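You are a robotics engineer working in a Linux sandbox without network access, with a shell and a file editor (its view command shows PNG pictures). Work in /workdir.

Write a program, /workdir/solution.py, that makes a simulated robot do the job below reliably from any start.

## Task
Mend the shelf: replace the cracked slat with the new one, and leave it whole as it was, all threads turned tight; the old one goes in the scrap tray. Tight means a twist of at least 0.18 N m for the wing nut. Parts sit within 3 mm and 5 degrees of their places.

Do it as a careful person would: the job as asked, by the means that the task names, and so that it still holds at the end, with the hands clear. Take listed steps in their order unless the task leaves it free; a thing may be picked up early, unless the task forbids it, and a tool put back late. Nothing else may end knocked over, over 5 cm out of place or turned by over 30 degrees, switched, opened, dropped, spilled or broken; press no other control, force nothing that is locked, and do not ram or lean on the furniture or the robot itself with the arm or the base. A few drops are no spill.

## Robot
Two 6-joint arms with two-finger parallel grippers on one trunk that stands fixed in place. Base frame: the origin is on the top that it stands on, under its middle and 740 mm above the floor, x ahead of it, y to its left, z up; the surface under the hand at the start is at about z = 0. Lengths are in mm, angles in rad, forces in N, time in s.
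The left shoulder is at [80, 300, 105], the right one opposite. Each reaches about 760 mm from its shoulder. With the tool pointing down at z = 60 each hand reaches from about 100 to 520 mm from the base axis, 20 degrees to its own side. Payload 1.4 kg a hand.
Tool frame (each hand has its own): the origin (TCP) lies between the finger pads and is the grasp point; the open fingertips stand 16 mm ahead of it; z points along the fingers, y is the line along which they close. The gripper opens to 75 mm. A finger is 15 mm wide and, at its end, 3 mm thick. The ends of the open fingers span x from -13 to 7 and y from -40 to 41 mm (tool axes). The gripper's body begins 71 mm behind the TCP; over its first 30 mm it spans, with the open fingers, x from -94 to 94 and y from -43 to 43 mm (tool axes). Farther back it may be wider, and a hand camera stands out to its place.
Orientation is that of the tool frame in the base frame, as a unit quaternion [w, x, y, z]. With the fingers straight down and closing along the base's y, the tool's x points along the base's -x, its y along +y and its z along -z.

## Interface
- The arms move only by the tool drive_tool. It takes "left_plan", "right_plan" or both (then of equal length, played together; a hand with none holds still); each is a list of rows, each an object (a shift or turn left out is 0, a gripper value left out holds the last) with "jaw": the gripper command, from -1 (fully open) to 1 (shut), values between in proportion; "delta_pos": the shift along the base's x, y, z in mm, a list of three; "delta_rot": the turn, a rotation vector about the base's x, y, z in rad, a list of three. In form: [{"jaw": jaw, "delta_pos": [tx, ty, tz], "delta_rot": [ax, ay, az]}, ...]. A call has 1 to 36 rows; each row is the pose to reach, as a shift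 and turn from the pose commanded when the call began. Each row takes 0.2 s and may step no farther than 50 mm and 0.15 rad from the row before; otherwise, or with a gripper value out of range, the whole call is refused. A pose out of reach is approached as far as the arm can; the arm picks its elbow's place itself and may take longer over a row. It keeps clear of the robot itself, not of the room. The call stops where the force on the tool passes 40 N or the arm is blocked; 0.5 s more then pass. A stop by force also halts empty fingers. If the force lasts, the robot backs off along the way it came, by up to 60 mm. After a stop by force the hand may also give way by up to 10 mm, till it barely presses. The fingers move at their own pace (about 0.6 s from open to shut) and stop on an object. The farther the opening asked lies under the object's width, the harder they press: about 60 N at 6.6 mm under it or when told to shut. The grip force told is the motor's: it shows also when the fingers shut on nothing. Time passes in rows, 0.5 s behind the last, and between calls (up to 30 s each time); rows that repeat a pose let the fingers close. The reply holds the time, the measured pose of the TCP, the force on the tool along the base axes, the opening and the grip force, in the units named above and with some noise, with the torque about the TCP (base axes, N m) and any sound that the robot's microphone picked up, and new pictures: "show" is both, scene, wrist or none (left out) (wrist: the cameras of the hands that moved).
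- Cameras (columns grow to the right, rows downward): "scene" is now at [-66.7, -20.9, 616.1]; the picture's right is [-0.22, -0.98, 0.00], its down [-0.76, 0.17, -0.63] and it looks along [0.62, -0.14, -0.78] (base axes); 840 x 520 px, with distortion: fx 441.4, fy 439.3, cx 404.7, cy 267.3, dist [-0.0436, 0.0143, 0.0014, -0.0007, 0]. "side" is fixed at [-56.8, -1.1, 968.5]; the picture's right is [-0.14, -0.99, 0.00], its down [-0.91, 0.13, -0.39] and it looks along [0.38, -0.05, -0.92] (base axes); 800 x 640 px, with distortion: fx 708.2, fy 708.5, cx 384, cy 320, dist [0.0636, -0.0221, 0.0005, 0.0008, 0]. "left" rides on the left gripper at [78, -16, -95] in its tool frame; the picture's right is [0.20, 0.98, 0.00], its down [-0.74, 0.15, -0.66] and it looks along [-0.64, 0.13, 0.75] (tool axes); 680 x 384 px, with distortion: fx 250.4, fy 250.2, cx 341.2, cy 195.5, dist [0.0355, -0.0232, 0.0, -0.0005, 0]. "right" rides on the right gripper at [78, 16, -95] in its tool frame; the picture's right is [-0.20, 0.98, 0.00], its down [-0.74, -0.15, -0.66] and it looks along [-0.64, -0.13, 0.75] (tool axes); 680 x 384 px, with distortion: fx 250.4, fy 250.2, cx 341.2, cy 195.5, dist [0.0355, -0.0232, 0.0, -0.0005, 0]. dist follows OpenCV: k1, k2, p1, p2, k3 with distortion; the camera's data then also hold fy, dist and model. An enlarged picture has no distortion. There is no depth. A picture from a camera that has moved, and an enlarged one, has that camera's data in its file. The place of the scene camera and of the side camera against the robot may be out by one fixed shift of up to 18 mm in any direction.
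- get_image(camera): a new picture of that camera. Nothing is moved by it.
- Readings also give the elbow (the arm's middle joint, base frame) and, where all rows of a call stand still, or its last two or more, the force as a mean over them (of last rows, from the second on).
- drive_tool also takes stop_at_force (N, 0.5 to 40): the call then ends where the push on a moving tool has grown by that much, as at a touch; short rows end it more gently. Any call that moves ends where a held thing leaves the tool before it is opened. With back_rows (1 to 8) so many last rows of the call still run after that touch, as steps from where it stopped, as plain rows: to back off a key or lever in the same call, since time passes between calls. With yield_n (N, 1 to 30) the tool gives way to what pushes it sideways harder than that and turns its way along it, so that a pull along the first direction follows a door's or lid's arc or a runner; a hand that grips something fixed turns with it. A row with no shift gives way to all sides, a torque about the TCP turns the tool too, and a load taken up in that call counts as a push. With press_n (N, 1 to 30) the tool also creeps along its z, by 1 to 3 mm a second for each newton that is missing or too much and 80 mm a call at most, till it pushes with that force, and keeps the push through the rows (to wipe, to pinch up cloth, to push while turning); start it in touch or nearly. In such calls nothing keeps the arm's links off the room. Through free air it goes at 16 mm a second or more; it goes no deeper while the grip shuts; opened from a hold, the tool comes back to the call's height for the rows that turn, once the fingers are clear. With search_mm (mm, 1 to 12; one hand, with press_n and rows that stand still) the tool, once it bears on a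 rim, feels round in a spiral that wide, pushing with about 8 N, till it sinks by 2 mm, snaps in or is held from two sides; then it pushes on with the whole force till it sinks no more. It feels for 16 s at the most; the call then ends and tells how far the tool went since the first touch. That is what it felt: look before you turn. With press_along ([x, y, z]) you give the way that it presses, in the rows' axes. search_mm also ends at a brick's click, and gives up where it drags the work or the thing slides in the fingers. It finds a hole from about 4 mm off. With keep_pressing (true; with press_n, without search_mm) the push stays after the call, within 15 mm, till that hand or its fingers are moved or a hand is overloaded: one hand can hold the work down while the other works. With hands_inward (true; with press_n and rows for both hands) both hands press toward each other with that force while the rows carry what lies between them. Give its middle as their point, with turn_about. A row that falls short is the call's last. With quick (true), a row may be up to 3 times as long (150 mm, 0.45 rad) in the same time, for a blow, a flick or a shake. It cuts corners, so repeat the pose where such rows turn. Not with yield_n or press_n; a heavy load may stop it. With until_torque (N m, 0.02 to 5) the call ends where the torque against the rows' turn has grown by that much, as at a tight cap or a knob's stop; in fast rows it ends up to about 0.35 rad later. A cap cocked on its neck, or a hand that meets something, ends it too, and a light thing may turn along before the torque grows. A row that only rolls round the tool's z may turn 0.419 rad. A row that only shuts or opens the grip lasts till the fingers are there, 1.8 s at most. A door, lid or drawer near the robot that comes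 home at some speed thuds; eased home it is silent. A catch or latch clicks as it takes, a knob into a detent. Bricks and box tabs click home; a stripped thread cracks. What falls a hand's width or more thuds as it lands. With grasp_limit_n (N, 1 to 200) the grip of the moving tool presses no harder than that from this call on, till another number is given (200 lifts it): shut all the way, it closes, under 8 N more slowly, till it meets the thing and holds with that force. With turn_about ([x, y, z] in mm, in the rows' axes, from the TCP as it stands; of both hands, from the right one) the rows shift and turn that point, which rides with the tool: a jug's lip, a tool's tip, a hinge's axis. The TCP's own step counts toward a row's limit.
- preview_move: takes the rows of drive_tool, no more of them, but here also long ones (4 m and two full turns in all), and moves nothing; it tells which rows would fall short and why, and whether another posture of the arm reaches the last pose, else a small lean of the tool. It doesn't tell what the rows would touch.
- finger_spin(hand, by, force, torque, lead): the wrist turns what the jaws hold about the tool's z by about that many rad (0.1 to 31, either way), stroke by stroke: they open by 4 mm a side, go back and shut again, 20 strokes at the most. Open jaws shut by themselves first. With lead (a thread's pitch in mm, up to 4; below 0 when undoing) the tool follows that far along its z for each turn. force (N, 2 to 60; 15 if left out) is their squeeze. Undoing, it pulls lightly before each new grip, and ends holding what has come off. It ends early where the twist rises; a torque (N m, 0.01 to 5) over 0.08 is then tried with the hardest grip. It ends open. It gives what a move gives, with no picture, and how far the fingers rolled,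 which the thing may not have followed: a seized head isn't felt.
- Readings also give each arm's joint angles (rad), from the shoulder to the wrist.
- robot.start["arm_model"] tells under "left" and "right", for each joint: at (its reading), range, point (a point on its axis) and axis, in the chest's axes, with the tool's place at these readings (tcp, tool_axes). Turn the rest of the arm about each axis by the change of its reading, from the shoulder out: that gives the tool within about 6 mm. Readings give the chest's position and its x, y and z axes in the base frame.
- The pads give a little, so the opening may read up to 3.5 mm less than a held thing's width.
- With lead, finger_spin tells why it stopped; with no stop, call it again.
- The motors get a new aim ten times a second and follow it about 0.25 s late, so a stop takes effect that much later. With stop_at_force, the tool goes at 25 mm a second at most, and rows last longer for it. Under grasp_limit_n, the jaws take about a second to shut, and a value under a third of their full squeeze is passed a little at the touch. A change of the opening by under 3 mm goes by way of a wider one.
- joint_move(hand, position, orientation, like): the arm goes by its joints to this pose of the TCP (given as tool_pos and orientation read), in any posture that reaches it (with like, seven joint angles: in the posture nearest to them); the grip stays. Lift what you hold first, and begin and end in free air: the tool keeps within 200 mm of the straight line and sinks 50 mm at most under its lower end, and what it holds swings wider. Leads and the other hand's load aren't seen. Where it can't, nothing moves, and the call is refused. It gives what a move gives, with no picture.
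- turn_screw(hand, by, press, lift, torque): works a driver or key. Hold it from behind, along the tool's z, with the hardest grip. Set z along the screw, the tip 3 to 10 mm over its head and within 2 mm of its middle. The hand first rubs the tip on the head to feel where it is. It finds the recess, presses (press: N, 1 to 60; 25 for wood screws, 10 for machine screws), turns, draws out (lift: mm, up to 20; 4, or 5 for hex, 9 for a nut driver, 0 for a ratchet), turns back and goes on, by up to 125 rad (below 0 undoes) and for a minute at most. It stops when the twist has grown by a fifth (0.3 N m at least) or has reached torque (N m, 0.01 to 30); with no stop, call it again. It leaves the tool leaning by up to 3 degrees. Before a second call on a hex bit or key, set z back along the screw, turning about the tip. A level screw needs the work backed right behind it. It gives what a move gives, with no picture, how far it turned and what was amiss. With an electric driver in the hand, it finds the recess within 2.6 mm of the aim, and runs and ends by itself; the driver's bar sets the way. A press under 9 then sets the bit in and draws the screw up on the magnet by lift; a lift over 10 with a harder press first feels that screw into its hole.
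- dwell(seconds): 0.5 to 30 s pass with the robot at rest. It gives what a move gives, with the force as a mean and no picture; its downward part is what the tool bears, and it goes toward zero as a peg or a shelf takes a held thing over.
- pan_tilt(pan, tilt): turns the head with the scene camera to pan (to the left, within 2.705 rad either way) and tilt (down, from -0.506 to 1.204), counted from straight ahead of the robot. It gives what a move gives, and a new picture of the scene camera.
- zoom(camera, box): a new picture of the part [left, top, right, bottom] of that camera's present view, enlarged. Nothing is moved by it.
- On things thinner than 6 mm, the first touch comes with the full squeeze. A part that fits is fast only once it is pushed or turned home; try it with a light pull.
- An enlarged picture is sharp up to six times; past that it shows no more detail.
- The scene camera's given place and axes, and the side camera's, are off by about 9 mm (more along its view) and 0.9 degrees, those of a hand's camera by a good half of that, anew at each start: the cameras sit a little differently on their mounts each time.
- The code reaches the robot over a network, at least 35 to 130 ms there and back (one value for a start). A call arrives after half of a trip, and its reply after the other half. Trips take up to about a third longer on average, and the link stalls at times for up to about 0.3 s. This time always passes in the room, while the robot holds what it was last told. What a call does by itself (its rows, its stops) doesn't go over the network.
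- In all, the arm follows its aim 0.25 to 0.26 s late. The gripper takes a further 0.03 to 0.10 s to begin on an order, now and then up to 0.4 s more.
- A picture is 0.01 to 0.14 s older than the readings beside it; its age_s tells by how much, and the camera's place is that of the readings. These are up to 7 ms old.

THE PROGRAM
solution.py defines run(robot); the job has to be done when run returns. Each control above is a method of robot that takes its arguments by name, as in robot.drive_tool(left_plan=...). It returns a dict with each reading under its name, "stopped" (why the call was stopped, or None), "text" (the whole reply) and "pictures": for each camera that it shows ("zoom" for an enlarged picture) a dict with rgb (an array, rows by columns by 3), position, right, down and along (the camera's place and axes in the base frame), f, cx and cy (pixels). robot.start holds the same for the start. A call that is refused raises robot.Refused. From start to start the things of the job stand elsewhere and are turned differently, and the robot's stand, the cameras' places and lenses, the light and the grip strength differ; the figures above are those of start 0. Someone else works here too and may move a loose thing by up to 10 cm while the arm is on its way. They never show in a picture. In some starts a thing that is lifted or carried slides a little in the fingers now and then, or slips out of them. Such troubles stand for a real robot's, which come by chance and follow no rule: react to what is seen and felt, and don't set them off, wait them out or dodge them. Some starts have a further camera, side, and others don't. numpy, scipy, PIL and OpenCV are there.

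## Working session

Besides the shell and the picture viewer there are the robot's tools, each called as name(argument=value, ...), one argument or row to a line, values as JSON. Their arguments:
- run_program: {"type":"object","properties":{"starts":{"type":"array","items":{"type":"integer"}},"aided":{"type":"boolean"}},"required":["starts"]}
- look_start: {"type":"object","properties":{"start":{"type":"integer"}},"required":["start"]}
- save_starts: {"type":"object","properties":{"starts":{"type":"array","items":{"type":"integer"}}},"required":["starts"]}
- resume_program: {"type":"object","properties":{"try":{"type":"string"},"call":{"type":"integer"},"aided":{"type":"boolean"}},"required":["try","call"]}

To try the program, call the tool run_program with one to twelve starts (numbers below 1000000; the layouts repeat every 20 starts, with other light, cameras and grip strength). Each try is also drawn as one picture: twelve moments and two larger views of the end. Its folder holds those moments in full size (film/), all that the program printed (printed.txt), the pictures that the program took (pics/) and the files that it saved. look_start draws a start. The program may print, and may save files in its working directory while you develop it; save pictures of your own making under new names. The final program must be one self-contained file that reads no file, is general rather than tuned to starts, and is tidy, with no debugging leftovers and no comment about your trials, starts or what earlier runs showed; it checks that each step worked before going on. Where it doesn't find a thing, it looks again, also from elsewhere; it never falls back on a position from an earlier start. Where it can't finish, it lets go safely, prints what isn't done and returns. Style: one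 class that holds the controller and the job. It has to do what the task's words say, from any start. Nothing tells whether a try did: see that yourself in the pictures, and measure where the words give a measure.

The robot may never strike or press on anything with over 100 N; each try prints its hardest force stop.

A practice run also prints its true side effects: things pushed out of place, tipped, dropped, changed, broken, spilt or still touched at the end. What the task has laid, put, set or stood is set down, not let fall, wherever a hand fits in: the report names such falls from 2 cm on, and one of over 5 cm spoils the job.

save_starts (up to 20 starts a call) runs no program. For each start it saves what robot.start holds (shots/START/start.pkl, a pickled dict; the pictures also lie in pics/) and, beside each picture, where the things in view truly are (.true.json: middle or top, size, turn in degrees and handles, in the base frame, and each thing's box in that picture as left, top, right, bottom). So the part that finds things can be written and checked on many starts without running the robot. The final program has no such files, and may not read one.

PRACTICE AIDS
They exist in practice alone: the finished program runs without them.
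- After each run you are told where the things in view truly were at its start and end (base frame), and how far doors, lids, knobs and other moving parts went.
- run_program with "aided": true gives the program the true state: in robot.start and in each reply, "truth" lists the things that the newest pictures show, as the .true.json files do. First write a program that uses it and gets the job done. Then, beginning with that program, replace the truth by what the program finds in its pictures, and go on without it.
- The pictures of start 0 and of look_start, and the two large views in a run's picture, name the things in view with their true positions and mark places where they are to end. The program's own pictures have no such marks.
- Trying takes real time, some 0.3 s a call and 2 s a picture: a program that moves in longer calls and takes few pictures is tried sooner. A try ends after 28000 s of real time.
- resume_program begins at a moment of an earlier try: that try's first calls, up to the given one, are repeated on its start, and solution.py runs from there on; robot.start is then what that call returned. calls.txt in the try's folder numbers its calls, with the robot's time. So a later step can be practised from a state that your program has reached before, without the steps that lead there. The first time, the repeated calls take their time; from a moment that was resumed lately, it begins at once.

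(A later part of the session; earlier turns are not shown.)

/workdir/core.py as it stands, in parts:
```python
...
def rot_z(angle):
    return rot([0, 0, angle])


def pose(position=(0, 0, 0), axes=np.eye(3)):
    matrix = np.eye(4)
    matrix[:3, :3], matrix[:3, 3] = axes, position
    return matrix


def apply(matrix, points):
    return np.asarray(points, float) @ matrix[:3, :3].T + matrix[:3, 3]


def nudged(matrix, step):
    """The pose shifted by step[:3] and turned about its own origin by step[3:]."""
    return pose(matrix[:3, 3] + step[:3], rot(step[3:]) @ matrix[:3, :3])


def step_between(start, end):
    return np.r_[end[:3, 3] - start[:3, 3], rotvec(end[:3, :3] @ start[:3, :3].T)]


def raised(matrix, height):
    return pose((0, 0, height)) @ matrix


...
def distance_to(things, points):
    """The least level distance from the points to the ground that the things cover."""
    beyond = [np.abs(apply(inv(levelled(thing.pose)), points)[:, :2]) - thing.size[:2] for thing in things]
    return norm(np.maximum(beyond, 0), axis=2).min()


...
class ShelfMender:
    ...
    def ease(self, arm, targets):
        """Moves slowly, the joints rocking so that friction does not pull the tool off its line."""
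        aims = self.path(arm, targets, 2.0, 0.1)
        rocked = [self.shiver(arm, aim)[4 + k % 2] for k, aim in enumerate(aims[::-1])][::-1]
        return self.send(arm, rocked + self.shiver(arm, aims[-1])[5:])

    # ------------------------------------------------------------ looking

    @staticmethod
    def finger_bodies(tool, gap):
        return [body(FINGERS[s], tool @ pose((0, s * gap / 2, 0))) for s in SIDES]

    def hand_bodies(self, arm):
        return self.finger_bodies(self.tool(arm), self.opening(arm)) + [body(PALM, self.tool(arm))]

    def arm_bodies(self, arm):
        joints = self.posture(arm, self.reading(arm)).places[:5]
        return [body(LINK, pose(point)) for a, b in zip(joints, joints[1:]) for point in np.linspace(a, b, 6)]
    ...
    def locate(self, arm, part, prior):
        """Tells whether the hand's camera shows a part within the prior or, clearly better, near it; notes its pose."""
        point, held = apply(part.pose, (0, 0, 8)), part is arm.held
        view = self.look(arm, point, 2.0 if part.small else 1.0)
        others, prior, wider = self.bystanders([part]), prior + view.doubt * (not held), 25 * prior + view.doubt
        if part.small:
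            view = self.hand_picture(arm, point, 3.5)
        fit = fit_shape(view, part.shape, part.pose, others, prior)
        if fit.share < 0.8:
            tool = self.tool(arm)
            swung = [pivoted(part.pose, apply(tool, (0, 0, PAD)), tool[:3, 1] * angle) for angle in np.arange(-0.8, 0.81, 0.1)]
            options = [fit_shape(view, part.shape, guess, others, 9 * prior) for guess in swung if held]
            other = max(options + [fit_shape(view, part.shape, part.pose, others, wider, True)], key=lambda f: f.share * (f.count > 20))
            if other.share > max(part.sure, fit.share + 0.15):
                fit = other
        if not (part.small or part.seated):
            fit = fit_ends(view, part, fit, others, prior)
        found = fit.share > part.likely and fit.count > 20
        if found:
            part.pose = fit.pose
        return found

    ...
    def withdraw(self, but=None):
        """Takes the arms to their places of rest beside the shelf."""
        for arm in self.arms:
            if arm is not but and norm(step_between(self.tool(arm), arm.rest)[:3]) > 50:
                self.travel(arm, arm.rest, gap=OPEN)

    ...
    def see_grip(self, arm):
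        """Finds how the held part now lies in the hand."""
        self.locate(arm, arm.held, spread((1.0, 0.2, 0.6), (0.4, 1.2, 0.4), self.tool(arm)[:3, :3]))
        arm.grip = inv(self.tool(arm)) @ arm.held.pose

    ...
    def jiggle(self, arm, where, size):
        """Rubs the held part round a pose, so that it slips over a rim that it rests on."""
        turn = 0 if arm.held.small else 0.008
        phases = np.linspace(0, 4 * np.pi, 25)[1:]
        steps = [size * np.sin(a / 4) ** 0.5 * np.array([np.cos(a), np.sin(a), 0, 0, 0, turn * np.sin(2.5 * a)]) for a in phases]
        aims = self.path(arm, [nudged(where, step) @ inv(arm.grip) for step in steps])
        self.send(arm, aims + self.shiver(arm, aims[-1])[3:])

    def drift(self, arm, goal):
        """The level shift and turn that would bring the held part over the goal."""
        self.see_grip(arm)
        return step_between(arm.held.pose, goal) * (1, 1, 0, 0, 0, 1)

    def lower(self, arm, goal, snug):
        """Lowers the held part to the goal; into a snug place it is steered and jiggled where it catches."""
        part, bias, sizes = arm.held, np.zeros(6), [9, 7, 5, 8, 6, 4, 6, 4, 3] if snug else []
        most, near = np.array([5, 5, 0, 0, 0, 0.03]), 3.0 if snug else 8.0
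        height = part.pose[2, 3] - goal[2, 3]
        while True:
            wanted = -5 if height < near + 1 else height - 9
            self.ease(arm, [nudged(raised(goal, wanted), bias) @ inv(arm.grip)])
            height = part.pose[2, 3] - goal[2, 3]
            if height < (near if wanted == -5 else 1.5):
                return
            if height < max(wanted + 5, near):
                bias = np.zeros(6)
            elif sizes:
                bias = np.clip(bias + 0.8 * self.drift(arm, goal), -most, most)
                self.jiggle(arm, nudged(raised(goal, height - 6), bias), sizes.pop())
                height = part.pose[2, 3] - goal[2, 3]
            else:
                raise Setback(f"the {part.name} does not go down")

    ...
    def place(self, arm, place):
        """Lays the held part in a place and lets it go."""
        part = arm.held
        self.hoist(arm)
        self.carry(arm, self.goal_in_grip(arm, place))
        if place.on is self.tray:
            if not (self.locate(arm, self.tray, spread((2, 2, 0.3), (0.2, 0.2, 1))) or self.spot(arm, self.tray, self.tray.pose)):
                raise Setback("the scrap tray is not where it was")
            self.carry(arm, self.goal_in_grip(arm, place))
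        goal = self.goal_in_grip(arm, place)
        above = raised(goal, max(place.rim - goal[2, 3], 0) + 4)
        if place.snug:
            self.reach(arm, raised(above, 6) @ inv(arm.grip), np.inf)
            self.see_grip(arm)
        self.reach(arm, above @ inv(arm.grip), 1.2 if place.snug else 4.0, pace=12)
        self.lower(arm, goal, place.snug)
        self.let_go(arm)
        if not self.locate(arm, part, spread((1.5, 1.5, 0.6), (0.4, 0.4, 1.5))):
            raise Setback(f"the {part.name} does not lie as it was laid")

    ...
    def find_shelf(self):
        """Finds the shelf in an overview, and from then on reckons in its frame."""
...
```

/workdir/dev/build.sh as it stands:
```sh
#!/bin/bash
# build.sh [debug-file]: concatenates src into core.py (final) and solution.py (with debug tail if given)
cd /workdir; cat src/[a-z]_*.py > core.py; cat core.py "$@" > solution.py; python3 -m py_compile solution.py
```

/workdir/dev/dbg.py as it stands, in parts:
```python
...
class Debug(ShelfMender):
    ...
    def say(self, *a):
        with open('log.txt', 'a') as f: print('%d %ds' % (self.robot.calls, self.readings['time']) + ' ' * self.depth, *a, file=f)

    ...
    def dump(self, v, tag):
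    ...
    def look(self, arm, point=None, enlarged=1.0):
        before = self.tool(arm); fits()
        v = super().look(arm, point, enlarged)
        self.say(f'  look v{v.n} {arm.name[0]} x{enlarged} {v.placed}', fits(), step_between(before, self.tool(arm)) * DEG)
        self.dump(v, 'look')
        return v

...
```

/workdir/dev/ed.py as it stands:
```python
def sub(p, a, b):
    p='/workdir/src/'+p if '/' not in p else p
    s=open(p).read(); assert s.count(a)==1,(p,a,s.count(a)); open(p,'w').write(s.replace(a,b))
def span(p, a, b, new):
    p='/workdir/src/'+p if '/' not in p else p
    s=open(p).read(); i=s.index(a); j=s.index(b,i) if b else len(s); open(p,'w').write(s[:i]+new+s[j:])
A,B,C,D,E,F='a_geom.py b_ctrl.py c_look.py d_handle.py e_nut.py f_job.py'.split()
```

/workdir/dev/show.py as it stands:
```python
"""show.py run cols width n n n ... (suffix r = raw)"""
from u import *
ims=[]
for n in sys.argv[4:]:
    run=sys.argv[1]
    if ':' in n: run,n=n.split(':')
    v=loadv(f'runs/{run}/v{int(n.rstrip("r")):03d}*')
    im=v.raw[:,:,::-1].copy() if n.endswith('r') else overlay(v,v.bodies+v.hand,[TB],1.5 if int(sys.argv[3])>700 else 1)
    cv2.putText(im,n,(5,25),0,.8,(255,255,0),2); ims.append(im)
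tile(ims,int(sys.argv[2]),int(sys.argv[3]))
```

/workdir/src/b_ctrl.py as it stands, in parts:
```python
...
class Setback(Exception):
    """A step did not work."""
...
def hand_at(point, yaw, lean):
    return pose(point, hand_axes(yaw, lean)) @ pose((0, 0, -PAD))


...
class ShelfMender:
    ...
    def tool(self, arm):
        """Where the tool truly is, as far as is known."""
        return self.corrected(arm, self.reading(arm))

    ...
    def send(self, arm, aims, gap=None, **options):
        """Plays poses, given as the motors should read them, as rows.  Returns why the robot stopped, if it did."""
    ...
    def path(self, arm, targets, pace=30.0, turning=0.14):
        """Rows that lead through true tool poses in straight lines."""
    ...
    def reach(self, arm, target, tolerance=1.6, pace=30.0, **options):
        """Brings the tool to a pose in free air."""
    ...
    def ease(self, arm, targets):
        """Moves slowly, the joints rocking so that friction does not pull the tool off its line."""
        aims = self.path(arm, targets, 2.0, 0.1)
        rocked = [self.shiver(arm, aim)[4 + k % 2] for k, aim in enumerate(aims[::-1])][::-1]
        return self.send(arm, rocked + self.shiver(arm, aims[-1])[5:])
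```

```bash
cd /workdir && python3 - <<'EOF'
import sys; sys.path.insert(0,'dev')
from ed import *
span(D,"    def lower(","    @staticmethod\n    def goal_of",'''    def insert(self, arm, goal):
        """Lowers the held part into a snug place, steering and jiggling it where it catches."""
        part, bias, sizes = arm.held, np.zeros(6), [9, 7, 5, 8, 6, 4, 6, 4, 3]
        height, most = part.pose[2, 3] - goal[2, 3], np.array([5, 5, 0, 0, 0, 0.03])
        while True:
            wanted = -5 if height < 4 else height - 9
            self.ease(arm, [nudged(raised(goal, wanted), bias) @ inv(arm.grip)])
            height = part.pose[2, 3] - goal[2, 3]
            if height < (3 if wanted == -5 else 1.5):
                return
            if height < max(wanted + 5, 3):
                bias = np.zeros(6)
            elif sizes:
                bias = np.clip(bias + 0.8 * self.drift(arm, goal), -most, most)
                self.jiggle(arm, nudged(raised(goal, height - 6), bias), sizes.pop())
                height = part.pose[2, 3] - goal[2, 3]
            else:
                raise Setback(f"the {part.name} does not go in")

    def touch_down(self, arm, goal):
        """Lowers the held part until it rests on something."""
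        part = arm.held
        for wanted in np.arange(part.pose[2, 3] - goal[2, 3] - 9, -32, -7):
            self.ease(arm, [raised(goal, wanted) @ inv(arm.grip)])
            if part.pose[2, 3] - goal[2, 3] > wanted + 4.5:
                break
        if part.pose[2, 3] - goal[2, 3] > 14:
            raise Setback(f"the {part.name} does not go down")

''')
sub(D,'''        above = raised(goal, max(place.rim - goal[2, 3], 0) + 4)
        if place.snug:
            self.reach(arm, raised(above, 6) @ inv(arm.grip), np.inf)
            self.see_grip(arm)
        self.reach(arm, above @ inv(arm.grip), 1.2 if place.snug else 4.0, pace=12)
        self.lower(arm, goal, place.snug)
''','''        above = raised(goal, max(place.rim - goal[2, 3], 0) + 4)
        self.reach(arm, raised(above, 6) @ inv(arm.grip), np.inf, pace=15)
        if place.snug:
            self.see_grip(arm)
            self.reach(arm, above @ inv(arm.grip), 1.2, pace=12)
            self.insert(arm, goal)
        else:
            self.touch_down(arm, goal)
''')
sub(C,"view = self.look(arm, point, 2.0 if part.small else 1.0)","view = self.look(arm, point, 2.0 if part.small and distance_to([self.frame], [point]) == 0 else 1.0)")
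EOF
dev/build.sh dev/dbg.py
```

```text
(no output)
```

run_program(
  starts=[7,10,5,15],
  aided=true,
)

```text
start 7: the program ran to its end; ended at 2514 s after 1056 calls; force stops 0; side effects: none; picture: runs/009_start7/film.png
truly, at the start (base frame, mm): slat middle [378.0, 52.0, 26.0], turned -90.0 degrees; slat middle [378.0, -14.0, 26.0], turned -90.0 degrees; slat middle [430.0, -363.0, 6.0], turned 1.0 degrees; slat middle [378.0, -146.0, 26.0], turned -90.0 degrees; holding batten middle [284.0, -47.0, 39.0], turned -90.0 degrees; spacer collar middle [284.0, -47.0, 50.0], turned -90.0 degrees; holding batten middle [472.0, -47.0, 39.0], turned -90.0 degrees; spacer collar middle [472.0, -47.0, 50.0], turned -90.0 degrees; wing nut middle [284.0, -47.0, 64.0], turned -90.0 degrees; wing nut middle [472.0, -47.0, 64.0], turned -90.0 degrees; cracked slat middle [378.0, -80.0, 26.0], turned -90.0 degrees; scrap top [383.0, 333.0, 4.0], turned -90.0 degrees; scrap tray middle [383.0, 333.0, 18.0], turned -90.0 degrees; shelf frame middle [378.0, -47.0, 32.0], turned -90.0 degrees; leaflet middle [631.0, -44.0, 133.0], turned -88.0 degrees
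truly, at the end (base frame, mm): slat middle [378.0, 52.0, 26.0], turned -90.0 degrees; slat middle [378.0, -14.0, 26.0], turned -90.0 degrees; slat middle [377.0, -79.0, 26.0], turned 90.0 degrees; slat middle [377.0, -146.0, 26.0], turned -90.0 degrees; holding batten middle [284.0, -47.0, 39.0], turned -90.0 degrees; spacer collar middle [284.0, -46.0, 50.0], turned -91.0 degrees; holding batten middle [472.0, -47.0, 39.0], turned -91.0 degrees; spacer collar middle [472.0, -46.0, 50.0], turned -91.0 degrees; wing nut middle [283.0, -46.0, 64.0], turned -127.0 degrees; wing nut middle [471.0, -47.0, 64.0], turned 142.0 degrees; cracked slat middle [384.0, 330.0, 10.0], turned -90.0 degrees; scrap top [384.0, 327.0, 4.0], turned -90.0 degrees; scrap tray middle [384.0, 327.0, 18.0], turned -90.0 degrees; shelf frame middle [377.0, -46.0, 32.0], turned -90.0 degrees
Looking again: the cracked slat does not go down.
The shelf is mended.

start 10: the program ran to its end; ended at 2217 s after 884 calls; force stops 0; side effects: none; picture: runs/009_start10/film.png
truly, at the start (base frame, mm): slat middle [278.0, 52.0, 26.0], turned -90.0 degrees; slat middle [278.0, -14.0, 26.0], turned -90.0 degrees; slat middle [411.0, -307.0, 6.0], turned 93.0 degrees; slat middle [278.0, -146.0, 26.0], turned -90.0 degrees; holding batten middle [184.0, -47.0, 39.0], turned -90.0 degrees; spacer collar middle [184.0, -47.0, 50.0], turned -90.0 degrees; holding batten middle [372.0, -47.0, 39.0], turned -90.0 degrees; spacer collar middle [372.0, -47.0, 50.0], turned -90.0 degrees; wing nut middle [184.0, -47.0, 64.0], turned -90.0 degrees; wing nut middle [372.0, -47.0, 64.0], turned -90.0 degrees; cracked slat middle [278.0, -80.0, 26.0], turned -90.0 degrees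; scrap top [283.0, 333.0, 4.0], turned -90.0 degrees; scrap tray middle [283.0, 333.0, 18.0], turned -90.0 degrees; shelf frame middle [278.0, -47.0, 32.0], turned -90.0 degrees; leaflet middle [534.0, -16.0, 133.0], turned -87.0 degrees
truly, at the end (base frame, mm): slat middle [277.0, 51.0, 26.0], turned -90.0 degrees; slat middle [277.0, -15.0, 26.0], turned -90.0 degrees; slat middle [277.0, -81.0, 26.0], turned 90.0 degrees; slat middle [277.0, -147.0, 26.0], turned -90.0 degrees; holding batten middle [183.0, -48.0, 39.0], turned -90.0 degrees; spacer collar middle [183.0, -48.0, 50.0], turned -91.0 degrees; holding batten middle [371.0, -47.0, 39.0], turned -90.0 degrees; spacer collar middle [371.0, -47.0, 50.0], turned -90.0 degrees; wing nut middle [183.0, -48.0, 64.0], turned -27.0 degrees; wing nut middle [371.0, -48.0, 64.0], turned 9.0 degrees; cracked slat middle [287.0, 323.0, 10.0], turned -90.0 degrees; scrap top [283.0, 333.0, 4.0], turned -90.0 degrees; scrap tray middle [283.0, 333.0, 18.0], turned -90.0 degrees; leaflet middle [534.0, -16.0, 133.0], turned -87.0 degrees; shelf frame middle [277.0, -48.0, 32.0], turned -90.0 degrees
Looking again: the collar does not go in.
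Looking again: the wing nut does not show on its stud.
Looking again: the wing nut does not show on its stud.
The shelf is mended.

start 5: the program ran to its end; ended at 1876 s after 703 calls; force stops 0; side effects: none; picture: runs/009_start5/film.png
truly, at the start (base frame, mm): slat middle [378.0, -48.0, 26.0], turned -90.0 degrees; slat middle [378.0, -114.0, 26.0], turned -90.0 degrees; slat middle [469.0, -493.0, 6.0], turned 158.0 degrees; slat middle [378.0, -246.0, 26.0], turned -90.0 degrees; holding batten middle [284.0, -147.0, 39.0], turned -90.0 degrees; spacer collar middle [284.0, -147.0, 50.0], turned -90.0 degrees; holding batten middle [472.0, -147.0, 39.0], turned -90.0 degrees; spacer collar middle [472.0, -147.0, 50.0], turned -90.0 degrees; wing nut middle [284.0, -147.0, 64.0], turned -90.0 degrees; wing nut middle [472.0, -147.0, 64.0], turned -90.0 degrees; cracked slat middle [378.0, -180.0, 26.0], turned -90.0 degrees; scrap top [383.0, 233.0, 4.0], turned -90.0 degrees; scrap tray middle [383.0, 233.0, 18.0], turned -90.0 degrees; shelf frame middle [378.0, -147.0, 32.0], turned -90.0 degrees; leaflet middle [628.0, -90.0, 133.0], turned -86.0 degrees
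truly, at the end (base frame, mm): slat middle [378.0, -48.0, 26.0], turned -90.0 degrees; slat middle [377.0, -114.0, 26.0], turned -90.0 degrees; slat middle [377.0, -180.0, 26.0], turned 90.0 degrees; slat middle [377.0, -246.0, 26.0], turned -90.0 degrees; holding batten middle [284.0, -147.0, 39.0], turned -90.0 degrees; spacer collar middle [283.0, -147.0, 50.0], turned -90.0 degrees; holding batten middle [471.0, -146.0, 39.0], turned -90.0 degrees; spacer collar middle [472.0, -146.0, 50.0], turned -90.0 degrees; wing nut middle [283.0, -147.0, 64.0], turned 7.0 degrees; wing nut middle [471.0, -147.0, 64.0], turned -22.0 degrees; cracked slat middle [389.0, 232.0, 10.0], turned -90.0 degrees; scrap top [383.0, 233.0, 4.0], turned -90.0 degrees; scrap tray middle [383.0, 233.0, 18.0], turned -90.0 degrees; shelf frame middle [377.0, -147.0, 32.0], turned -90.0 degrees
The shelf is mended.

start 15: the program ran to its end; ended at 1919 s after 753 calls; force stops 0; side effects: none; picture: runs/009_start15/film.png
truly, at the start (base frame, mm): slat middle [278.0, 52.0, 26.0], turned -90.0 degrees; slat middle [278.0, -14.0, 26.0], turned -90.0 degrees; slat middle [223.0, -317.0, 6.0], turned -114.0 degrees; slat middle [278.0, -146.0, 26.0], turned -90.0 degrees; holding batten middle [184.0, -47.0, 39.0], turned -90.0 degrees; spacer collar middle [184.0, -47.0, 50.0], turned -90.0 degrees; holding batten middle [372.0, -47.0, 39.0], turned -90.0 degrees; spacer collar middle [372.0, -47.0, 50.0], turned -90.0 degrees; wing nut middle [184.0, -47.0, 64.0], turned -90.0 degrees; wing nut middle [372.0, -47.0, 64.0], turned -90.0 degrees; cracked slat middle [278.0, -80.0, 26.0], turned -90.0 degrees; scrap top [283.0, 333.0, 4.0], turned -90.0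 degrees; scrap tray middle [283.0, 333.0, 18.0], turned -90.0 degrees; leaflet middle [537.0, -37.0, 133.0], turned -86.0 degrees; shelf frame middle [278.0, -47.0, 32.0], turned -90.0 degrees
truly, at the end (base frame, mm): slat middle [278.0, 52.0, 26.0], turned -90.0 degrees; slat middle [277.0, -14.0, 26.0], turned -90.0 degrees; slat middle [278.0, -80.0, 26.0], turned -90.0 degrees; slat middle [277.0, -146.0, 26.0], turned -90.0 degrees; holding batten middle [183.0, -47.0, 39.0], turned -90.0 degrees; spacer collar middle [183.0, -48.0, 50.0], turned -90.0 degrees; holding batten middle [371.0, -47.0, 39.0], turned -90.0 degrees; spacer collar middle [371.0, -47.0, 50.0], turned -91.0 degrees; wing nut middle [183.0, -48.0, 64.0], turned -80.0 degrees; wing nut middle [371.0, -48.0, 64.0], turned 5.0 degrees; cracked slat middle [287.0, 332.0, 10.0], turned -90.0 degrees; scrap top [283.0, 333.0, 4.0], turned -90.0 degrees; scrap tray middle [283.0, 333.0, 18.0], turned -90.0 degrees; shelf frame middle [277.0, -48.0, 32.0], turned -90.0 degrees; leaflet middle [537.0, -37.0, 133.0], turned -86.0 degrees
Looking again: the wing nut does not show on its stud.
The shelf is mended.
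```

```bash
cd /workdir; for s in 7 10 5 15; do echo == $s; grep -h '!!' runs/009_start$s/log.txt | cut -c1-160 | grep -v until_torque | grep -v 'torque'; grep -h 'fit v.* wing nut\|fit v.* collar' runs/009_start$s/log.txt | awk '{print}' | grep -E '\[[-0-9. ]+ -?[0-9]\.[0-9] y' | cut -c1-150; done
```

```text
== 7
417 1011s   !! SETBACK in place the cracked slat does not go down
116 356s     fit v32 wing nut True 0.79/125 0.80/138 [-113.3 -249.9 0.0 y0.1 t0.5] true [-114. -251.    0.] y0 t0
305 755s     fit v89 wing nut True 0.93/141 [-39.7 -251.0 -0.6 y-0.9 t0.6] true [ -39. -251.    0.] y-1 t0
330 806s     fit v100 collar True 0.83/51 [-189.9 200.6 -0.2 y0.1 t0.4] true [-190.  199.    0.] y-1 t0
356 856s     fit v111 collar True 0.97/56 [-87.2 249.5 -0.2 y0.2 t1.0] true [-87. 248.   0.] y0 t0
639 1557s     fit v201 collar True 0.98/76 [-86.5 249.6 -0.2 y-0.1 t1.0] true [-87. 248.   0.] y0 t0
643 1564s     fit v203 collar True 0.92/61 [-86.3 249.6 -0.2 y-0.1 t0.9] true [-87. 248.   0.] y0 t0
670 1616s     fit v214 collar True 0.98/83 [-189.7 200.1 -0.2 y0.0 t0.4] true [-190.  199.    0.] y-1 t0
674 1623s     fit v216 collar True 0.80/64 0.78/61 [-189.8 200.1 -0.3 y0.0 t0.4] true [-190.  199.    0.] y-1 t0
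706 1687s      fit v231 wing nut True 0.84/122 [-38.2 -250.8 -0.4 y-0.7 t0.6] true [ -39. -251.    0.] y-1 t0
710 1694s      fit v233 wing nut True 0.92/138 [-38.4 -250.9 -0.4 y-0.6 t0.6] true [ -39. -251.    0.] y-1 t0
936 2178s      fit v288 wing nut True 0.83/124 [-113.4 -249.3 0.0 y-0.1 t0.5] true [-114. -251.    0.] y0 t0
940 2185s      fit v290 wing nut True 0.95/165 [-113.8 -249.9 0.4 y-0.3 t0.5] true [-114. -251.    0.] y0 t0
== 10
575 1418s   !! SETBACK in place the collar does not go in
580 1429s     !! drive_tool stopped in row 3 (right hand): the arm was blocked (forearm on something outside); the commanded pose is now the measured one []
150 429s     fit v40 wing nut True 0.88/176 [-16.4 -249.5 0.4 y0.2 t0.1] true [ -16. -250.    0.] y0 t0
240 696s     fit v63 wing nut True 0.78/120 0.78/120 [-12.7 -351.5 0.6 y0.2 t0.5] true [ -12. -351.    0.] y0 t0
264 742s     fit v74 collar True 0.92/75 [-62.2 -403.0 -0.7 y-0.2 t0.8] true [ -61. -403.    0.] y0 t0
288 788s     fit v85 collar True 0.95/63 [60.8 -350.6 -1.3 y-0.3 t0.5] true [  61. -350.    0.] y0 t0
487 1270s     fit v144 collar True 1.00/70 [61.5 -350.1 -1.3 y-0.4 t0.4] true [  61. -350.    0.] y0 t0
491 1277s     fit v146 collar True 0.84/68 [62.2 -349.8 -1.2 y-0.4 t0.4] true [  61. -350.    0.] y0 t0
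517 1326s     fit v157 collar True 0.96/71 [-61.0 -404.1 -0.8 y-0.2 t0.7] true [ -61. -403.    0.] y0 t0
521 1333s     fit v159 collar True 0.80/65 [-60.6 -403.7 -1.1 y-0.2 t0.7] true [ -61. -403.    0.] y0 t0
590 1450s      fit v190 collar True 0.89/71 [12.8 -302.1 -0.4 y0.2 t0.5] true [  13. -300.    0.] y0 t0
596 1461s     fit v194 collar True 1.00/96 [13.0 -301.7 -0.2 y1.1 t2.4] true [  13. -300.    0.] y0 t0
600 1467s     fit v196 collar True 0.91/101 [12.1 -301.6 -0.0 y1.1 t2.3] true [  13. -300.    0.] y0 t0
626 1516s      fit v207 wing nut True 0.87/138 [-12.7 -351.7 0.7 y0.0 t0.5] true [ -12. -351.    0.] y0 t0
630 1522s      fit v209 wing nut True 0.84/145 [-13.0 -351.6 0.8 y0.1 t0.4] true [ -12. -351.    0.] y0 t0
741 1850s      fit v236 wing nut True 0.87/138 [-16.5 -250.0 0.7 y0.1 t0.1] true [ -16. -250.    0.] y0 t0
745 1857s      fit v238 wing nut True 0.86/148 [-17.2 -249.4 0.8 y0.2 t0.1] true [ -16. -250.    0.] y0 t0
== 5
118 376s     fit v33 wing nut True 0.81/138 [-112.7 -250.9 2.1 y-0.0 t0.6] true [-114. -249.    0.] y0 t0
208 641s     fit v57 wing nut True 0.83/141 [-39.5 -250.6 0.9 y0.2 t0.3] true [ -39. -251.    0.] y0 t0
232 684s     fit v68 collar True 0.89/91 [-162.9 -302.7 0.1 y-0.1 t0.4] true [-164. -302.    0.] y0 t0
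255 727s     fit v79 collar True 0.84/91 [-87.9 -326.9 -0.1 y-0.2 t0.5] true [ -89. -326.    0.] y0 t0
422 1131s     fit v130 collar True 0.97/91 [-87.6 -327.8 0.0 y-0.3 t0.4] true [ -89. -326.    0.] y0 t0
427 1141s     fit v132 collar True 0.93/100 [-87.2 -327.0 0.0 y-0.3 t0.3] true [ -89. -326.    0.] y0 t0
453 1190s     fit v143 collar True 0.91/93 [-162.7 -302.3 0.1 y-0.2 t0.4] true [-164. -302.    0.] y0 t0
457 1197s     fit v145 collar True 0.76/88 0.81/95 [-163.0 -302.8 -0.1 y-0.2 t0.4] true [-164. -302.    0.] y0 t0
492 1266s      fit v162 wing nut True 0.80/131 0.80/133 [-38.6 -251.5 1.2 y0.3 t0.3] true [ -39. -251.    0.] y0 t0
496 1273s      fit v164 wing nut True 0.87/155 [-39.1 -251.1 1.2 y0.4 t0.2] true [ -39. -251.    0.] y0 t0
597 1572s      fit v188 wing nut True 0.74/122 0.75/123 [-113.3 -249.9 2.1 y0.0 t0.5] true [-114. -249.    0.] y0 t0
601 1579s      fit v190 wing nut True 0.82/148 [-113.6 -249.2 2.0 y0.1 t0.4] true [-114. -249.    0.] y0 t0
== 15
150 419s     fit v41 wing nut True 0.86/171 [-39.4 -375.8 0.5 y0.0 t0.6] true [ -39. -374.    0.] y0 t0
238 681s     fit v62 wing nut True 0.81/134 [-89.3 -426.3 1.5 y0.2 t0.5] true [ -88. -425.    0.] y0 t0
261 722s     fit v73 collar True 1.00/70 [62.0 -376.1 -0.9 y-0.2 t0.4] true [  62. -375.    0.] y0 t0
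284 764s     fit v84 collar True 0.92/65 [11.3 -426.1 -0.9 y0.1 t0.2] true [  11. -425.    0.] y0 t0
436 1131s     fit v128 collar True 0.96/71 [10.6 -426.3 -1.0 y0.1 t0.2] true [  11. -425.    0.] y0 t0
440 1137s     fit v130 collar True 0.81/70 [11.1 -425.9 -1.0 y0.1 t0.2] true [  11. -425.    0.] y0 t0
466 1186s     fit v141 collar True 1.00/72 [62.7 -376.4 -0.9 y-0.3 t0.4] true [  62. -375.    0.] y0 t0
470 1193s     fit v143 collar True 0.81/69 [62.9 -376.0 -1.0 y-0.3 t0.4] true [  62. -375.    0.] y0 t0
494 1234s      fit v154 wing nut True 0.76/125 0.76/126 [-89.6 -425.5 1.4 y0.3 t0.4] true [ -88. -425.    0.] y0 t0
498 1241s      fit v156 wing nut True 0.84/146 [-89.8 -425.5 1.3 y0.4 t0.4] true [ -88. -425.    0.] y0 t0
615 1568s      fit v186 wing nut True 0.87/144 [-40.7 -375.7 0.8 y-0.5 t0.6] true [ -39. -374.    0.] y0 t0
619 1574s      fit v188 wing nut True 0.83/147 [-40.5 -375.3 1.0 y-0.2 t0.6] true [ -39. -374.    0.] y0 t0
```

```bash
cd /workdir && dev/L 009_start7 405 440 | cut -c1-170; dev/L 009_start10 524 590 | cut -c1-170
```

```text
405 984s     < ease None [ 0.3 -0.8  4.6 -0.2 -0.1  0.1][0.1 -34.1 38.4 y0.1 t0.4] true [  1. -34.  38.] y0 t0 gap 42.7 F [-2.9  3.3 -1.5] Tz 0.03
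406 984s    < lifts True [0.3 -33.6 39.0 y0.1 t0.4] true [  1. -34.  38.] y0 t0 gap 42.7 F [-2.9  3.3 -1.5] Tz 0.03
406 984s   > place left
408 987s      fit v127 cracked slat True 0.77/95 0.76/93 0.73/96 [0.6 -34.3 88.7 y-0.0 t1.1] true [  1. -35.  87.] y0 t1
408 987s    < hoist None [0.6 -34.3 88.7 y-0.0 t1.1] true [  1. -35.  87.] y0 t1 gap 42.7 F [-4.7  6.1 -3. ] Tz 0.01
410 994s      fit v128 cracked slat True 0.88/75 0.87/80 0.87/79 [66.0 377.7 84.9 y-1.1 t0.6] true [  1. 379.  85.] y-1 t1
410 994s    < carry None [66.0 377.7 84.9 y-1.1 t0.6] true [  1. 379.  85.] y-1 t1 gap 42.7 F [ 2.1  0.9 -1. ] Tz 0.01
411 994s     fit v129 scrap tray True 0.65/86 0.65/88 0.64/85 [5.6 383.1 0.8 y-0.3 t0.8] true [  5. 380.   0.] y0 t0
413 1000s      fit v130 cracked slat False 0.87/82 0.84/79 0.83/77 [6.3 383.1 82.6 y-0.4 t0.2] true [-59. 382.  84.] y0 t0
413 1000s    < carry None [6.3 383.1 82.6 y-0.4 t0.2] true [-59. 382.  84.] y0 t0 gap 42.7 F [ 0.5  1.1 -0.9] Tz 0.00
414 1004s    < reach None [-1.9  1.3 -0.8 -0.1  0.1  0.2]
415 1007s    < ease None [ 1.   0.1  1.6 -0.  -0.3  0.1][6.7 383.2 43.0 y-0.2 t0.3] true [-59. 382.  44.] y0 t0 gap 42.7 F [-0.6  0.4  0.4] Tz -0.05
416 1009s    < ease None [ 1.5  0.1  1.  -0.  -0.2  0.1][7.2 383.2 35.3 y-0.2 t0.2] true [-58. 382.  36.] y0 t0 gap 42.7 F [-0.2 -1.1 -0.2] Tz 0.00
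417 1011s    < ease None [ 3.2  0.5  5.3  0.1 -0.9 -0. ][9.1 383.6 33.5 y-0.3 t0.9] true [-56. 382.  33.] y0 t1 gap 42.7 F [ 0.6 -0.1  3. ] Tz 0.02
417 1011s   !! SETBACK in place the cracked slat does not go down
417 1011s   > empty_hand
418 1015s     < ease None [-1.4 -0.2 -1.8 -0.1  0.5 -0. ][7.5 383.4 43.1 y-0.3 t0.4] true [-58. 382.  42.] y0 t1 gap 42.7 F [-1.1  0.2 -2.2] Tz 0.01
419 1015s    < lifts True [7.3 383.3 42.9 y-0.4 t0.4] true [-58. 382.  42.] y0 t1 gap 42.7 F [-1.1  0.2 -2.2] Tz 0.01
419 1015s    > place left
421 1017s       fit v132 cracked slat True 0.87/78 0.86/87 0.83/82 [-61.4 383.3 79.4 y-0.4 t0.3] true [-59. 382.  77.] y0 t2
421 1017s     < hoist None [-61.4 383.3 79.4 y-0.4 t0.3] true [-59. 382.  77.] y0 t2 gap 42.7 F [-0.5 -0.3 -2.8] Tz -0.03
423 1023s       fit v133 cracked slat True 0.96/110 0.95/110 0.95/109 [113.9 274.4 80.6 y0.6 t1.3] true [ 62. 274.  81.] y0 t1
423 1023s     < carry None [113.9 274.4 80.6 y0.6 t1.3] true [ 62. 274.  81.] y0 t1 gap 42.7 F [-1.  -0.1  0.4] Tz 0.05
424 1027s     < reach None [ 0.9 -0.6 -0.8 -0.   0.2  0.1]
425 1030s     < ease None [ 0.8 -1.1  4.5 -0.4 -0.2  0.1][60.9 273.9 4.7 y0.1 t0.4] true [  9. 274.   4.] y0 t1 gap 42.7 F [ 2.9 -0.8  2.3] Tz 0.02
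428 1035s      fit v134 cracked slat True 0.67/82 0.63/77 0.58/70 [2.3 275.6 4.2 y-0.5 t0.1] true [  9. 273.   0.] y0 t3
428 1035s   > search cracked slat
430 1044s     on_table 0.95 [8.8 274.5 0.0 y-0.5 t0.0]
430 1044s     choose v135 cracked slat True 0.81/89 0.81/88 0.78/87 guess [8.8 274.5 0.0 y-0.5 t0.0] [7.8 272.6 0.2 y0.6 t0.0] true [  9. 273.   0.] y0 t3
430 1044s   > search scrap tray
433 1055s     look v136 l x1.0 False 0.00/0 0.00/0 [ 0.3 -0.3 -0.1  0.  -0.1  0. ]
433 1055s     on_table 0.93 [5.6 383.1 0.0 y-0.3 t0.0]
433 1055s     choose v136 scrap tray False 0.50/75 guess [5.6 383.1 0.0 y-0.3 t0.0] [5.6 383.1 0.8 y-0.3 t0.8] true [  5. 380.   0.] y0 t0
433 1055s     choose v136 scrap tray True 0.62/87 0.61/88 0.60/84 guess [5.6 383.1 -0.0 y-0.3 t0.0] [6.8 379.4 -0.9 y-0.2 t2.5] true [  5. 380.   0.] y0 t0
433 1055s   > pick cracked slat
435 1066s     fit v137 cracked slat True 0.67/82 0.67/82 0.66/81 [8.8 274.4 0.3 y-0.5 t0.1] true [  9. 273.   0.] y0 t3
436 1070s    < reach None [ 0.   0.4  1.2 -0.1  0.1  0. ]
437 1073s    < ease None [ 0.9 -0.2  0.7  0.1 -0.4  0. ] gap 59.2 F [ 0.3 -0.2  0.8] Tz 0.03
438 1073s     look v138 l x1.0 False 0.49/155 0.37/180 [ 0.1 -0.5 -0.5 -0.  -0.1  0. ]
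438 1073s     fit v138 cracked slat True 0.63/99 0.61/95 [9.1 275.7 0.6 y-0.6 t0.1] true [  9. 273.   0.] y0 t3
439 1077s    < reach None [-0.7  0.4 -0.9  0.2  0.1 -0.1]
440 1079s    < grasp None [9.1 275.7 0.6 y-0.6 t0.1] true [  9. 274.   0.] y0 t2 gap 43.1 F [-1.7  0.5  0.3] Tz 0.02

524 1338s      look v160 r x1.0 False 0.61/36 [ 0.   0.1  0.   0.   0.  -0. ]
524 1338s    < lifts True [-62.4 -402.9 11.1 y-0.2 t0.8] true [ -64. -403.   12.] y0 t0 gap 22.9 F [-1.9  0.4 -1.2] Tz -0.05
524 1338s   > place right
527 1341s      fit v162 collar True 0.93/56 [-64.4 -402.0 67.4 y-0.2 t0.9] true [ -66. -401.   68.] y0 t1
527 1341s    < hoist None [-64.4 -402.0 67.4 y-0.2 t0.9] true [ -66. -401.   68.] y0 t1 gap 22.9 F [-0.4  0.4 -2.4] Tz -0.03
530 1343s      fit v164 collar True 0.93/54 [-67.8 -286.3 73.2 y0.2 t0.5] true [ -69. -286.   73.] y0 t1
530 1343s    < carry None [-67.8 -286.3 73.2 y0.2 t0.5] true [ -69. -286.   73.] y0 t1 gap 22.9 F [ 3.2 -1.4  2.4] Tz 0.05
531 1344s    < reach None [  26.  -286.1    0.1   -0.4   -0.3    0.2]
533 1344s     fit v166 collar True 0.93/54 [-68.0 -286.3 73.3 y0.2 t0.5] true [ -69. -286.   73.] y0 t1
536 1347s    < reach None [  25.9 -286.2    6.1   -0.4   -0.2    0.2]
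539 1350s    < ease None [  26.  -283.8    9.2   -0.7   -0.2    0.5][-68.0 -284.0 73.4 y0.5 t0.7] true [ -69. -284.   73.] y1 t0 gap 22.9 F [ 1.  -0.9  1. ] Tz 0.02
541 1350s     fit v168 collar True 0.93/53 [-68.1 -284.0 73.4 y0.5 t0.7] true [ -69. -284.   73.] y1 t0
542 1351s    < jiggle None [-68.1 -284.0 73.3 y0.5 t0.7] true [ -69. -284.   73.] y1 t0 gap 22.9 F [ 0.6 -1.5  0.8] Tz 0.03
543 1352s    < ease None [  30.5 -290.7    8.5   -0.9    0.3    0.4][-68.6 -285.9 72.8 y-0.1 t0.9] true [ -69. -285.   72.] y0 t1 gap 22.9 F [-0.4  1.3  2.3] Tz -0.08
545 1352s     fit v170 collar True 0.94/57 [-68.9 -285.7 72.7 y0.0 t1.1] true [ -69. -285.   72.] y0 t1
546 1357s    < jiggle None [-68.5 -283.2 74.1 y-0.2 t1.0] true [ -69. -283.   74.] y0 t1 gap 22.9 F [ 0.4 -0.2  1.1] Tz 0.04
547 1358s    < ease None [  30.6 -287.8    9.    -0.9    0.4    0.3][-68.5 -283.1 74.1 y-0.2 t1.0] true [ -69. -283.   74.] y0 t1 gap 22.9 F [ 1.1 -0.4  0.6] Tz -0.02
549 1358s     fit v172 collar True 0.96/56 [-68.3 -283.3 74.3 y-0.3 t1.0] true [ -69. -283.   74.] y0 t1
550 1362s    < jiggle None [-71.6 -278.6 77.5 y0.1 t0.9] true [ -72. -277.   77.] y0 t0 gap 22.9 F [1.5 0.6 1.4] Tz -0.04
551 1363s    < ease None [  27.6 -283.4    9.    -0.8    0.5    0.3][-71.6 -278.6 77.5 y0.1 t0.9] true [ -72. -277.   77.] y0 t0 gap 22.9 F [1.6 0.4 2. ] Tz 0.00
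553 1363s     fit v174 collar True 0.96/56 [-71.8 -277.9 77.7 y0.1 t0.9] true [ -72. -277.   77.] y0 t0
554 1371s    < jiggle None [-74.5 -279.1 79.1 y0.0 t1.2] true [ -75. -279.   78.] y0 t0 gap 22.9 F [ 0.2 -0.9  0.6] Tz 0.02
555 1372s    < ease None [  25.6 -284.3    9.    -0.9    0.7    0.2][-73.6 -279.5 79.1 y-0.1 t1.2] true [ -74. -280.   78.] y0 t1 gap 22.9 F [-0.4 -0.2  0. ] Tz -0.02
557 1372s     fit v176 collar True 0.95/54 [-73.7 -280.1 79.1 y-0.1 t1.2] true [ -74. -280.   78.] y0 t1
558 1380s    < jiggle None [-75.7 -280.1 80.7 y-0.0 t1.3] true [ -76. -280.   80.] y0 t0 gap 22.9 F [-0.1 -0.1 -1.5] Tz -0.05
559 1382s    < ease None [  24.8 -284.4    8.9   -1.     0.7    0.2][-74.4 -279.7 80.6 y-0.0 t1.2] true [ -75. -280.   80.] y0 t1 gap 22.9 F [0.5 0.3 0.4] Tz 0.01
561 1382s     fit v178 collar True 0.95/55 [-74.5 -279.8 80.6 y-0.1 t1.3] true [ -75. -280.   80.] y0 t1
562 1389s    < jiggle None [-75.7 -279.3 82.4 y0.2 t1.3] true [ -76. -279.   81.] y1 t1 gap 22.9 F [ 0.9 -1.4 -0.8] Tz 0.02
563 1391s    < ease None [  24.3 -284.3    8.9   -1.     0.6    0.3][-74.8 -279.6 82.3 y0.1 t1.2] true [ -75. -279.   81.] y0 t1 gap 22.9 F [ 0.7 -0.9 -0.1] Tz 0.00
565 1391s     fit v180 collar True 0.96/57 [-75.0 -279.5 82.3 y0.1 t1.3] true [ -75. -279.   81.] y0 t1
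566 1398s    < jiggle None [-75.1 -279.5 83.9 y-0.0 t1.5] true [ -75. -279.   83.] y0 t1 gap 22.9 F [ 1.2  0.8 -0.9] Tz 0.05
567 1400s    < ease None [  25.5 -284.2    9.1   -1.2    0.6    0.1][-73.7 -279.6 84.0 y-0.1 t1.3] true [ -74. -279.   83.] y0 t1 gap 22.9 F [1.8 0.2 1. ] Tz -0.02
569 1400s     fit v182 collar True 0.95/55 [-73.6 -279.6 84.2 y-0.2 t1.3] true [ -74. -279.   83.] y0 t1
570 1407s    < jiggle None [-75.2 -279.9 85.5 y0.1 t1.4] true [ -75. -280.   85.] y0 t1 gap 22.9 F [ 1.8 -0.7  0.7] Tz 0.01
571 1409s    < ease None [  25.3 -284.2    8.9   -1.1    0.8    0.1][-73.9 -279.5 85.4 y-0.1 t1.4] true [ -74. -279.   84.] y0 t1 gap 22.9 F [0.5 1.6 0.1] Tz 0.00
573 1409s     fit v184 collar True 0.95/55 [-74.4 -279.3 85.5 y0.0 t1.4] true [ -74. -279.   84.] y0 t1
574 1416s    < jiggle None [-75.8 -279.5 86.4 y-0.1 t1.4] true [ -76. -280.   85.] y0 t1 gap 22.9 F [ 0.4 -0.7 -0.9] Tz -0.03
575 1418s    < ease None [  25.1 -284.2    8.8   -1.     0.7    0.3][-74.0 -279.5 86.3 y0.2 t1.2] true [ -74. -280.   85.] y0 t1 gap 22.9 F [ 0.6 -0.4  1. ] Tz 0.00
575 1418s   !! SETBACK in place the collar does not go in
575 1418s   > empty_hand
575 1418s    > place right
579 1429s       fit v186 collar True 0.97/58 [-75.3 -490.8 96.4 y3.5 t11.0] true [ -73. -488.   96.] y4 t10
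579 1429s     < hoist None [-75.3 -490.8 96.4 y3.5 t11.0] true [ -73. -488.   96.] y4 t10 gap 22.9 F [-8.  26.9 -2. ] Tz -0.02
580 1429s     !! drive_tool stopped in row 3 (right hand): the arm was blocked (forearm on something outside); the commanded pose is now the measured one []
583 1436s       fit v188 collar True 0.96/61 [13.9 -308.7 65.9 y-0.2 t1.7] true [  14. -307.   65.] y0 t2
583 1436s     < carry None [13.9 -308.7 65.9 y-0.2 t1.7] true [  14. -307.   65.] y0 t2 gap 22.9 F [-1.6  0.6  0.3] Tz 0.04
584 1440s     < reach None [-0.3 -0.3 -0.2  0.1  0.1  0.1]
585 1442s     < ease None [ 2.1 -0.6  1.3  0.  -0.7  0.2][12.3 -300.6 2.1 y0.2 t0.7] true [  13. -300.    2.] y1 t2 gap 22.9 F [ 0.8 -0.2  0.7] Tz 0.01
586 1445s     < ease None [ 3.  -0.7  6.2 -0.1 -0.8  0.2][13.2 -300.7 0.0 y0.2 t0.8] true [  14. -300.    0.] y0 t2 gap 22.9 F [0.2 0.7 5.8] Tz 0.01
590 1450s      fit v190 collar True 0.89/71 [12.8 -302.1 -0.4 y0.2 t0.5] true [  13. -300.    0.] y0 t0
590 1450s   > search collar
```

```bash
cd /workdir && ls runs/009_start10 | grep -v pkl; sed -n 527,533p runs/009_start10/calls.txt | cut -c1-600; python3 dev/show.py 009_start7 2 640 128 133
```

```text
calls.txt
film
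film.png
log.txt
pics
printed.txt
solution.py
527 1341.4 s zoom
528 1343.3 s drive_tool
529 1343.5 s get_image
530 1343.7 s zoom
531 1344.6 s drive_tool
532 1344.8 s get_image
533 1345.0 s zoom
```

View /workdir/dev/t.png

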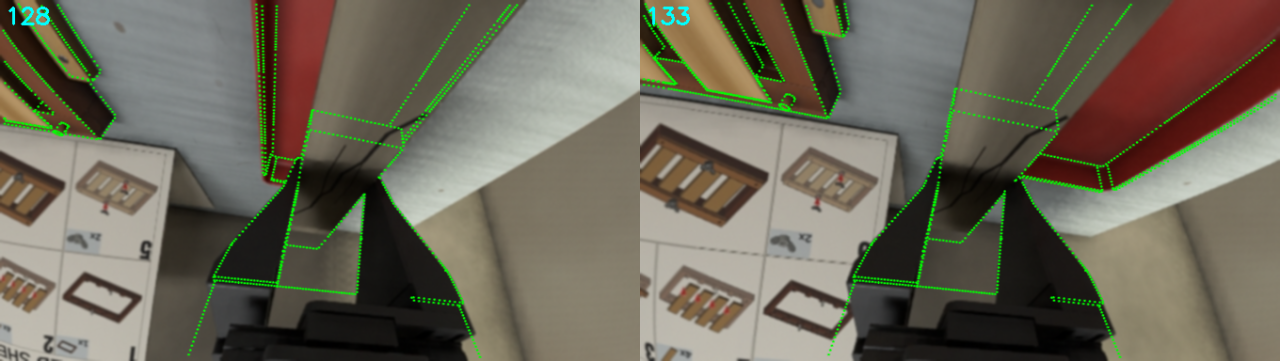

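View /workdir/runs/009_start10/film.png

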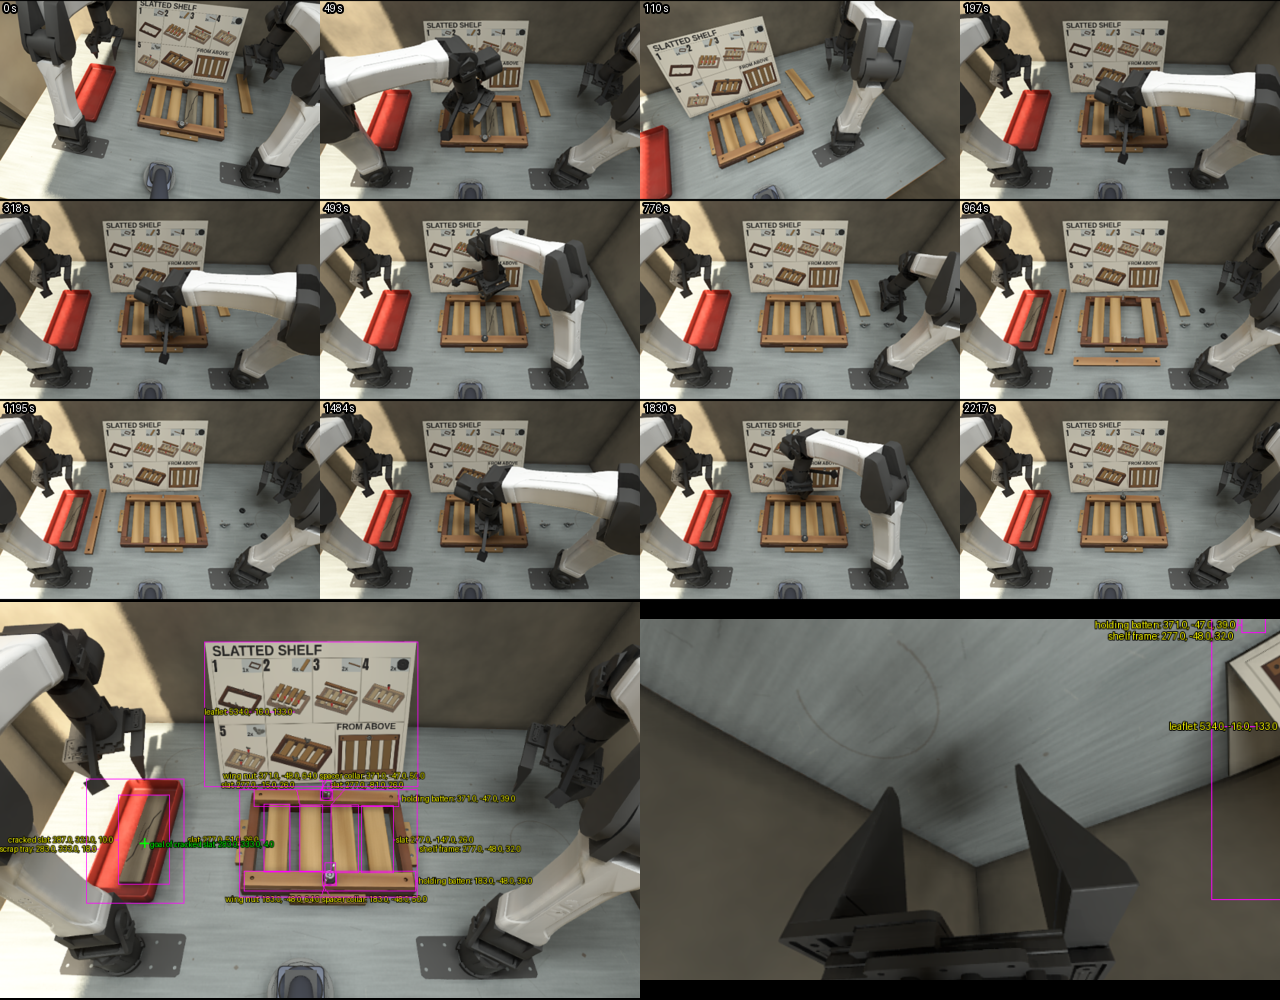

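```bash
cd /workdir && cp -r src dev/src_v009 && cat > dev/x_prev.py <<'EOF'

def run(robot):
    m = Debug(robot); m.find_shelf(); m.withdraw()
    arm = m.arms[0]; foot = apply(m.base, arm.foot) * (1, 1, 0); post = m.base[:3, 3]
    out = []
    def rows(ts):
        steps = [step_between(arm.aim, t).reshape(2, 3) @ m.base[:3, :3] for t in ts]
        return [{"jaw": -0.2, "delta_pos": a.tolist(), "delta_rot": b.tolist()} for a, b in steps]
    for b, y, l, z in product((0, 50), (-100, -70, -45, -20, 0, 20, 45, 70, 100), (-20, 10, 30), (7, 80, 130)):
        rs = np.arange(300, 59, -10)
        ts = [hand_at(foot + rot_z(np.radians(b)) @ (r, 0, z), np.radians(b + y), np.radians(l)) for r in rs]
        out.append((('foot', b, y, l, z), [inv(m.base) @ t for t in ts], robot.preview_move(right_plan=rows(ts))['text']))
    for y, l, z in product((-45, -20, 0, 20, 45, 70, 90, 135), (10, 30), (7, 80)):
        ts = [hand_at(post + (r, 0, z), np.radians(y), np.radians(l)) for r in np.arange(300, 59, -10)]
        out.append((('post', 0, y, l, z), [inv(m.base) @ t for t in ts], robot.preview_move(right_plan=rows(ts))['text']))
    pickle.dump(out, open('prev.pkl', 'wb'))
    for p in ((150, -150, 100), (125, 250, 100), (125, 250, 100), (220, 0, 100)):
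        m.send(arm, m.path(arm, [hand_at(foot + p, 0.0, 0.17)]))
        m.say(p, apply(m.tool(arm), (0, 0, 12)) - foot, m.readings['text'], [k for k in m.readings])
EOF
dev/build.sh dev/dbg.py dev/x_prev.py
```

```text
(no output)
```

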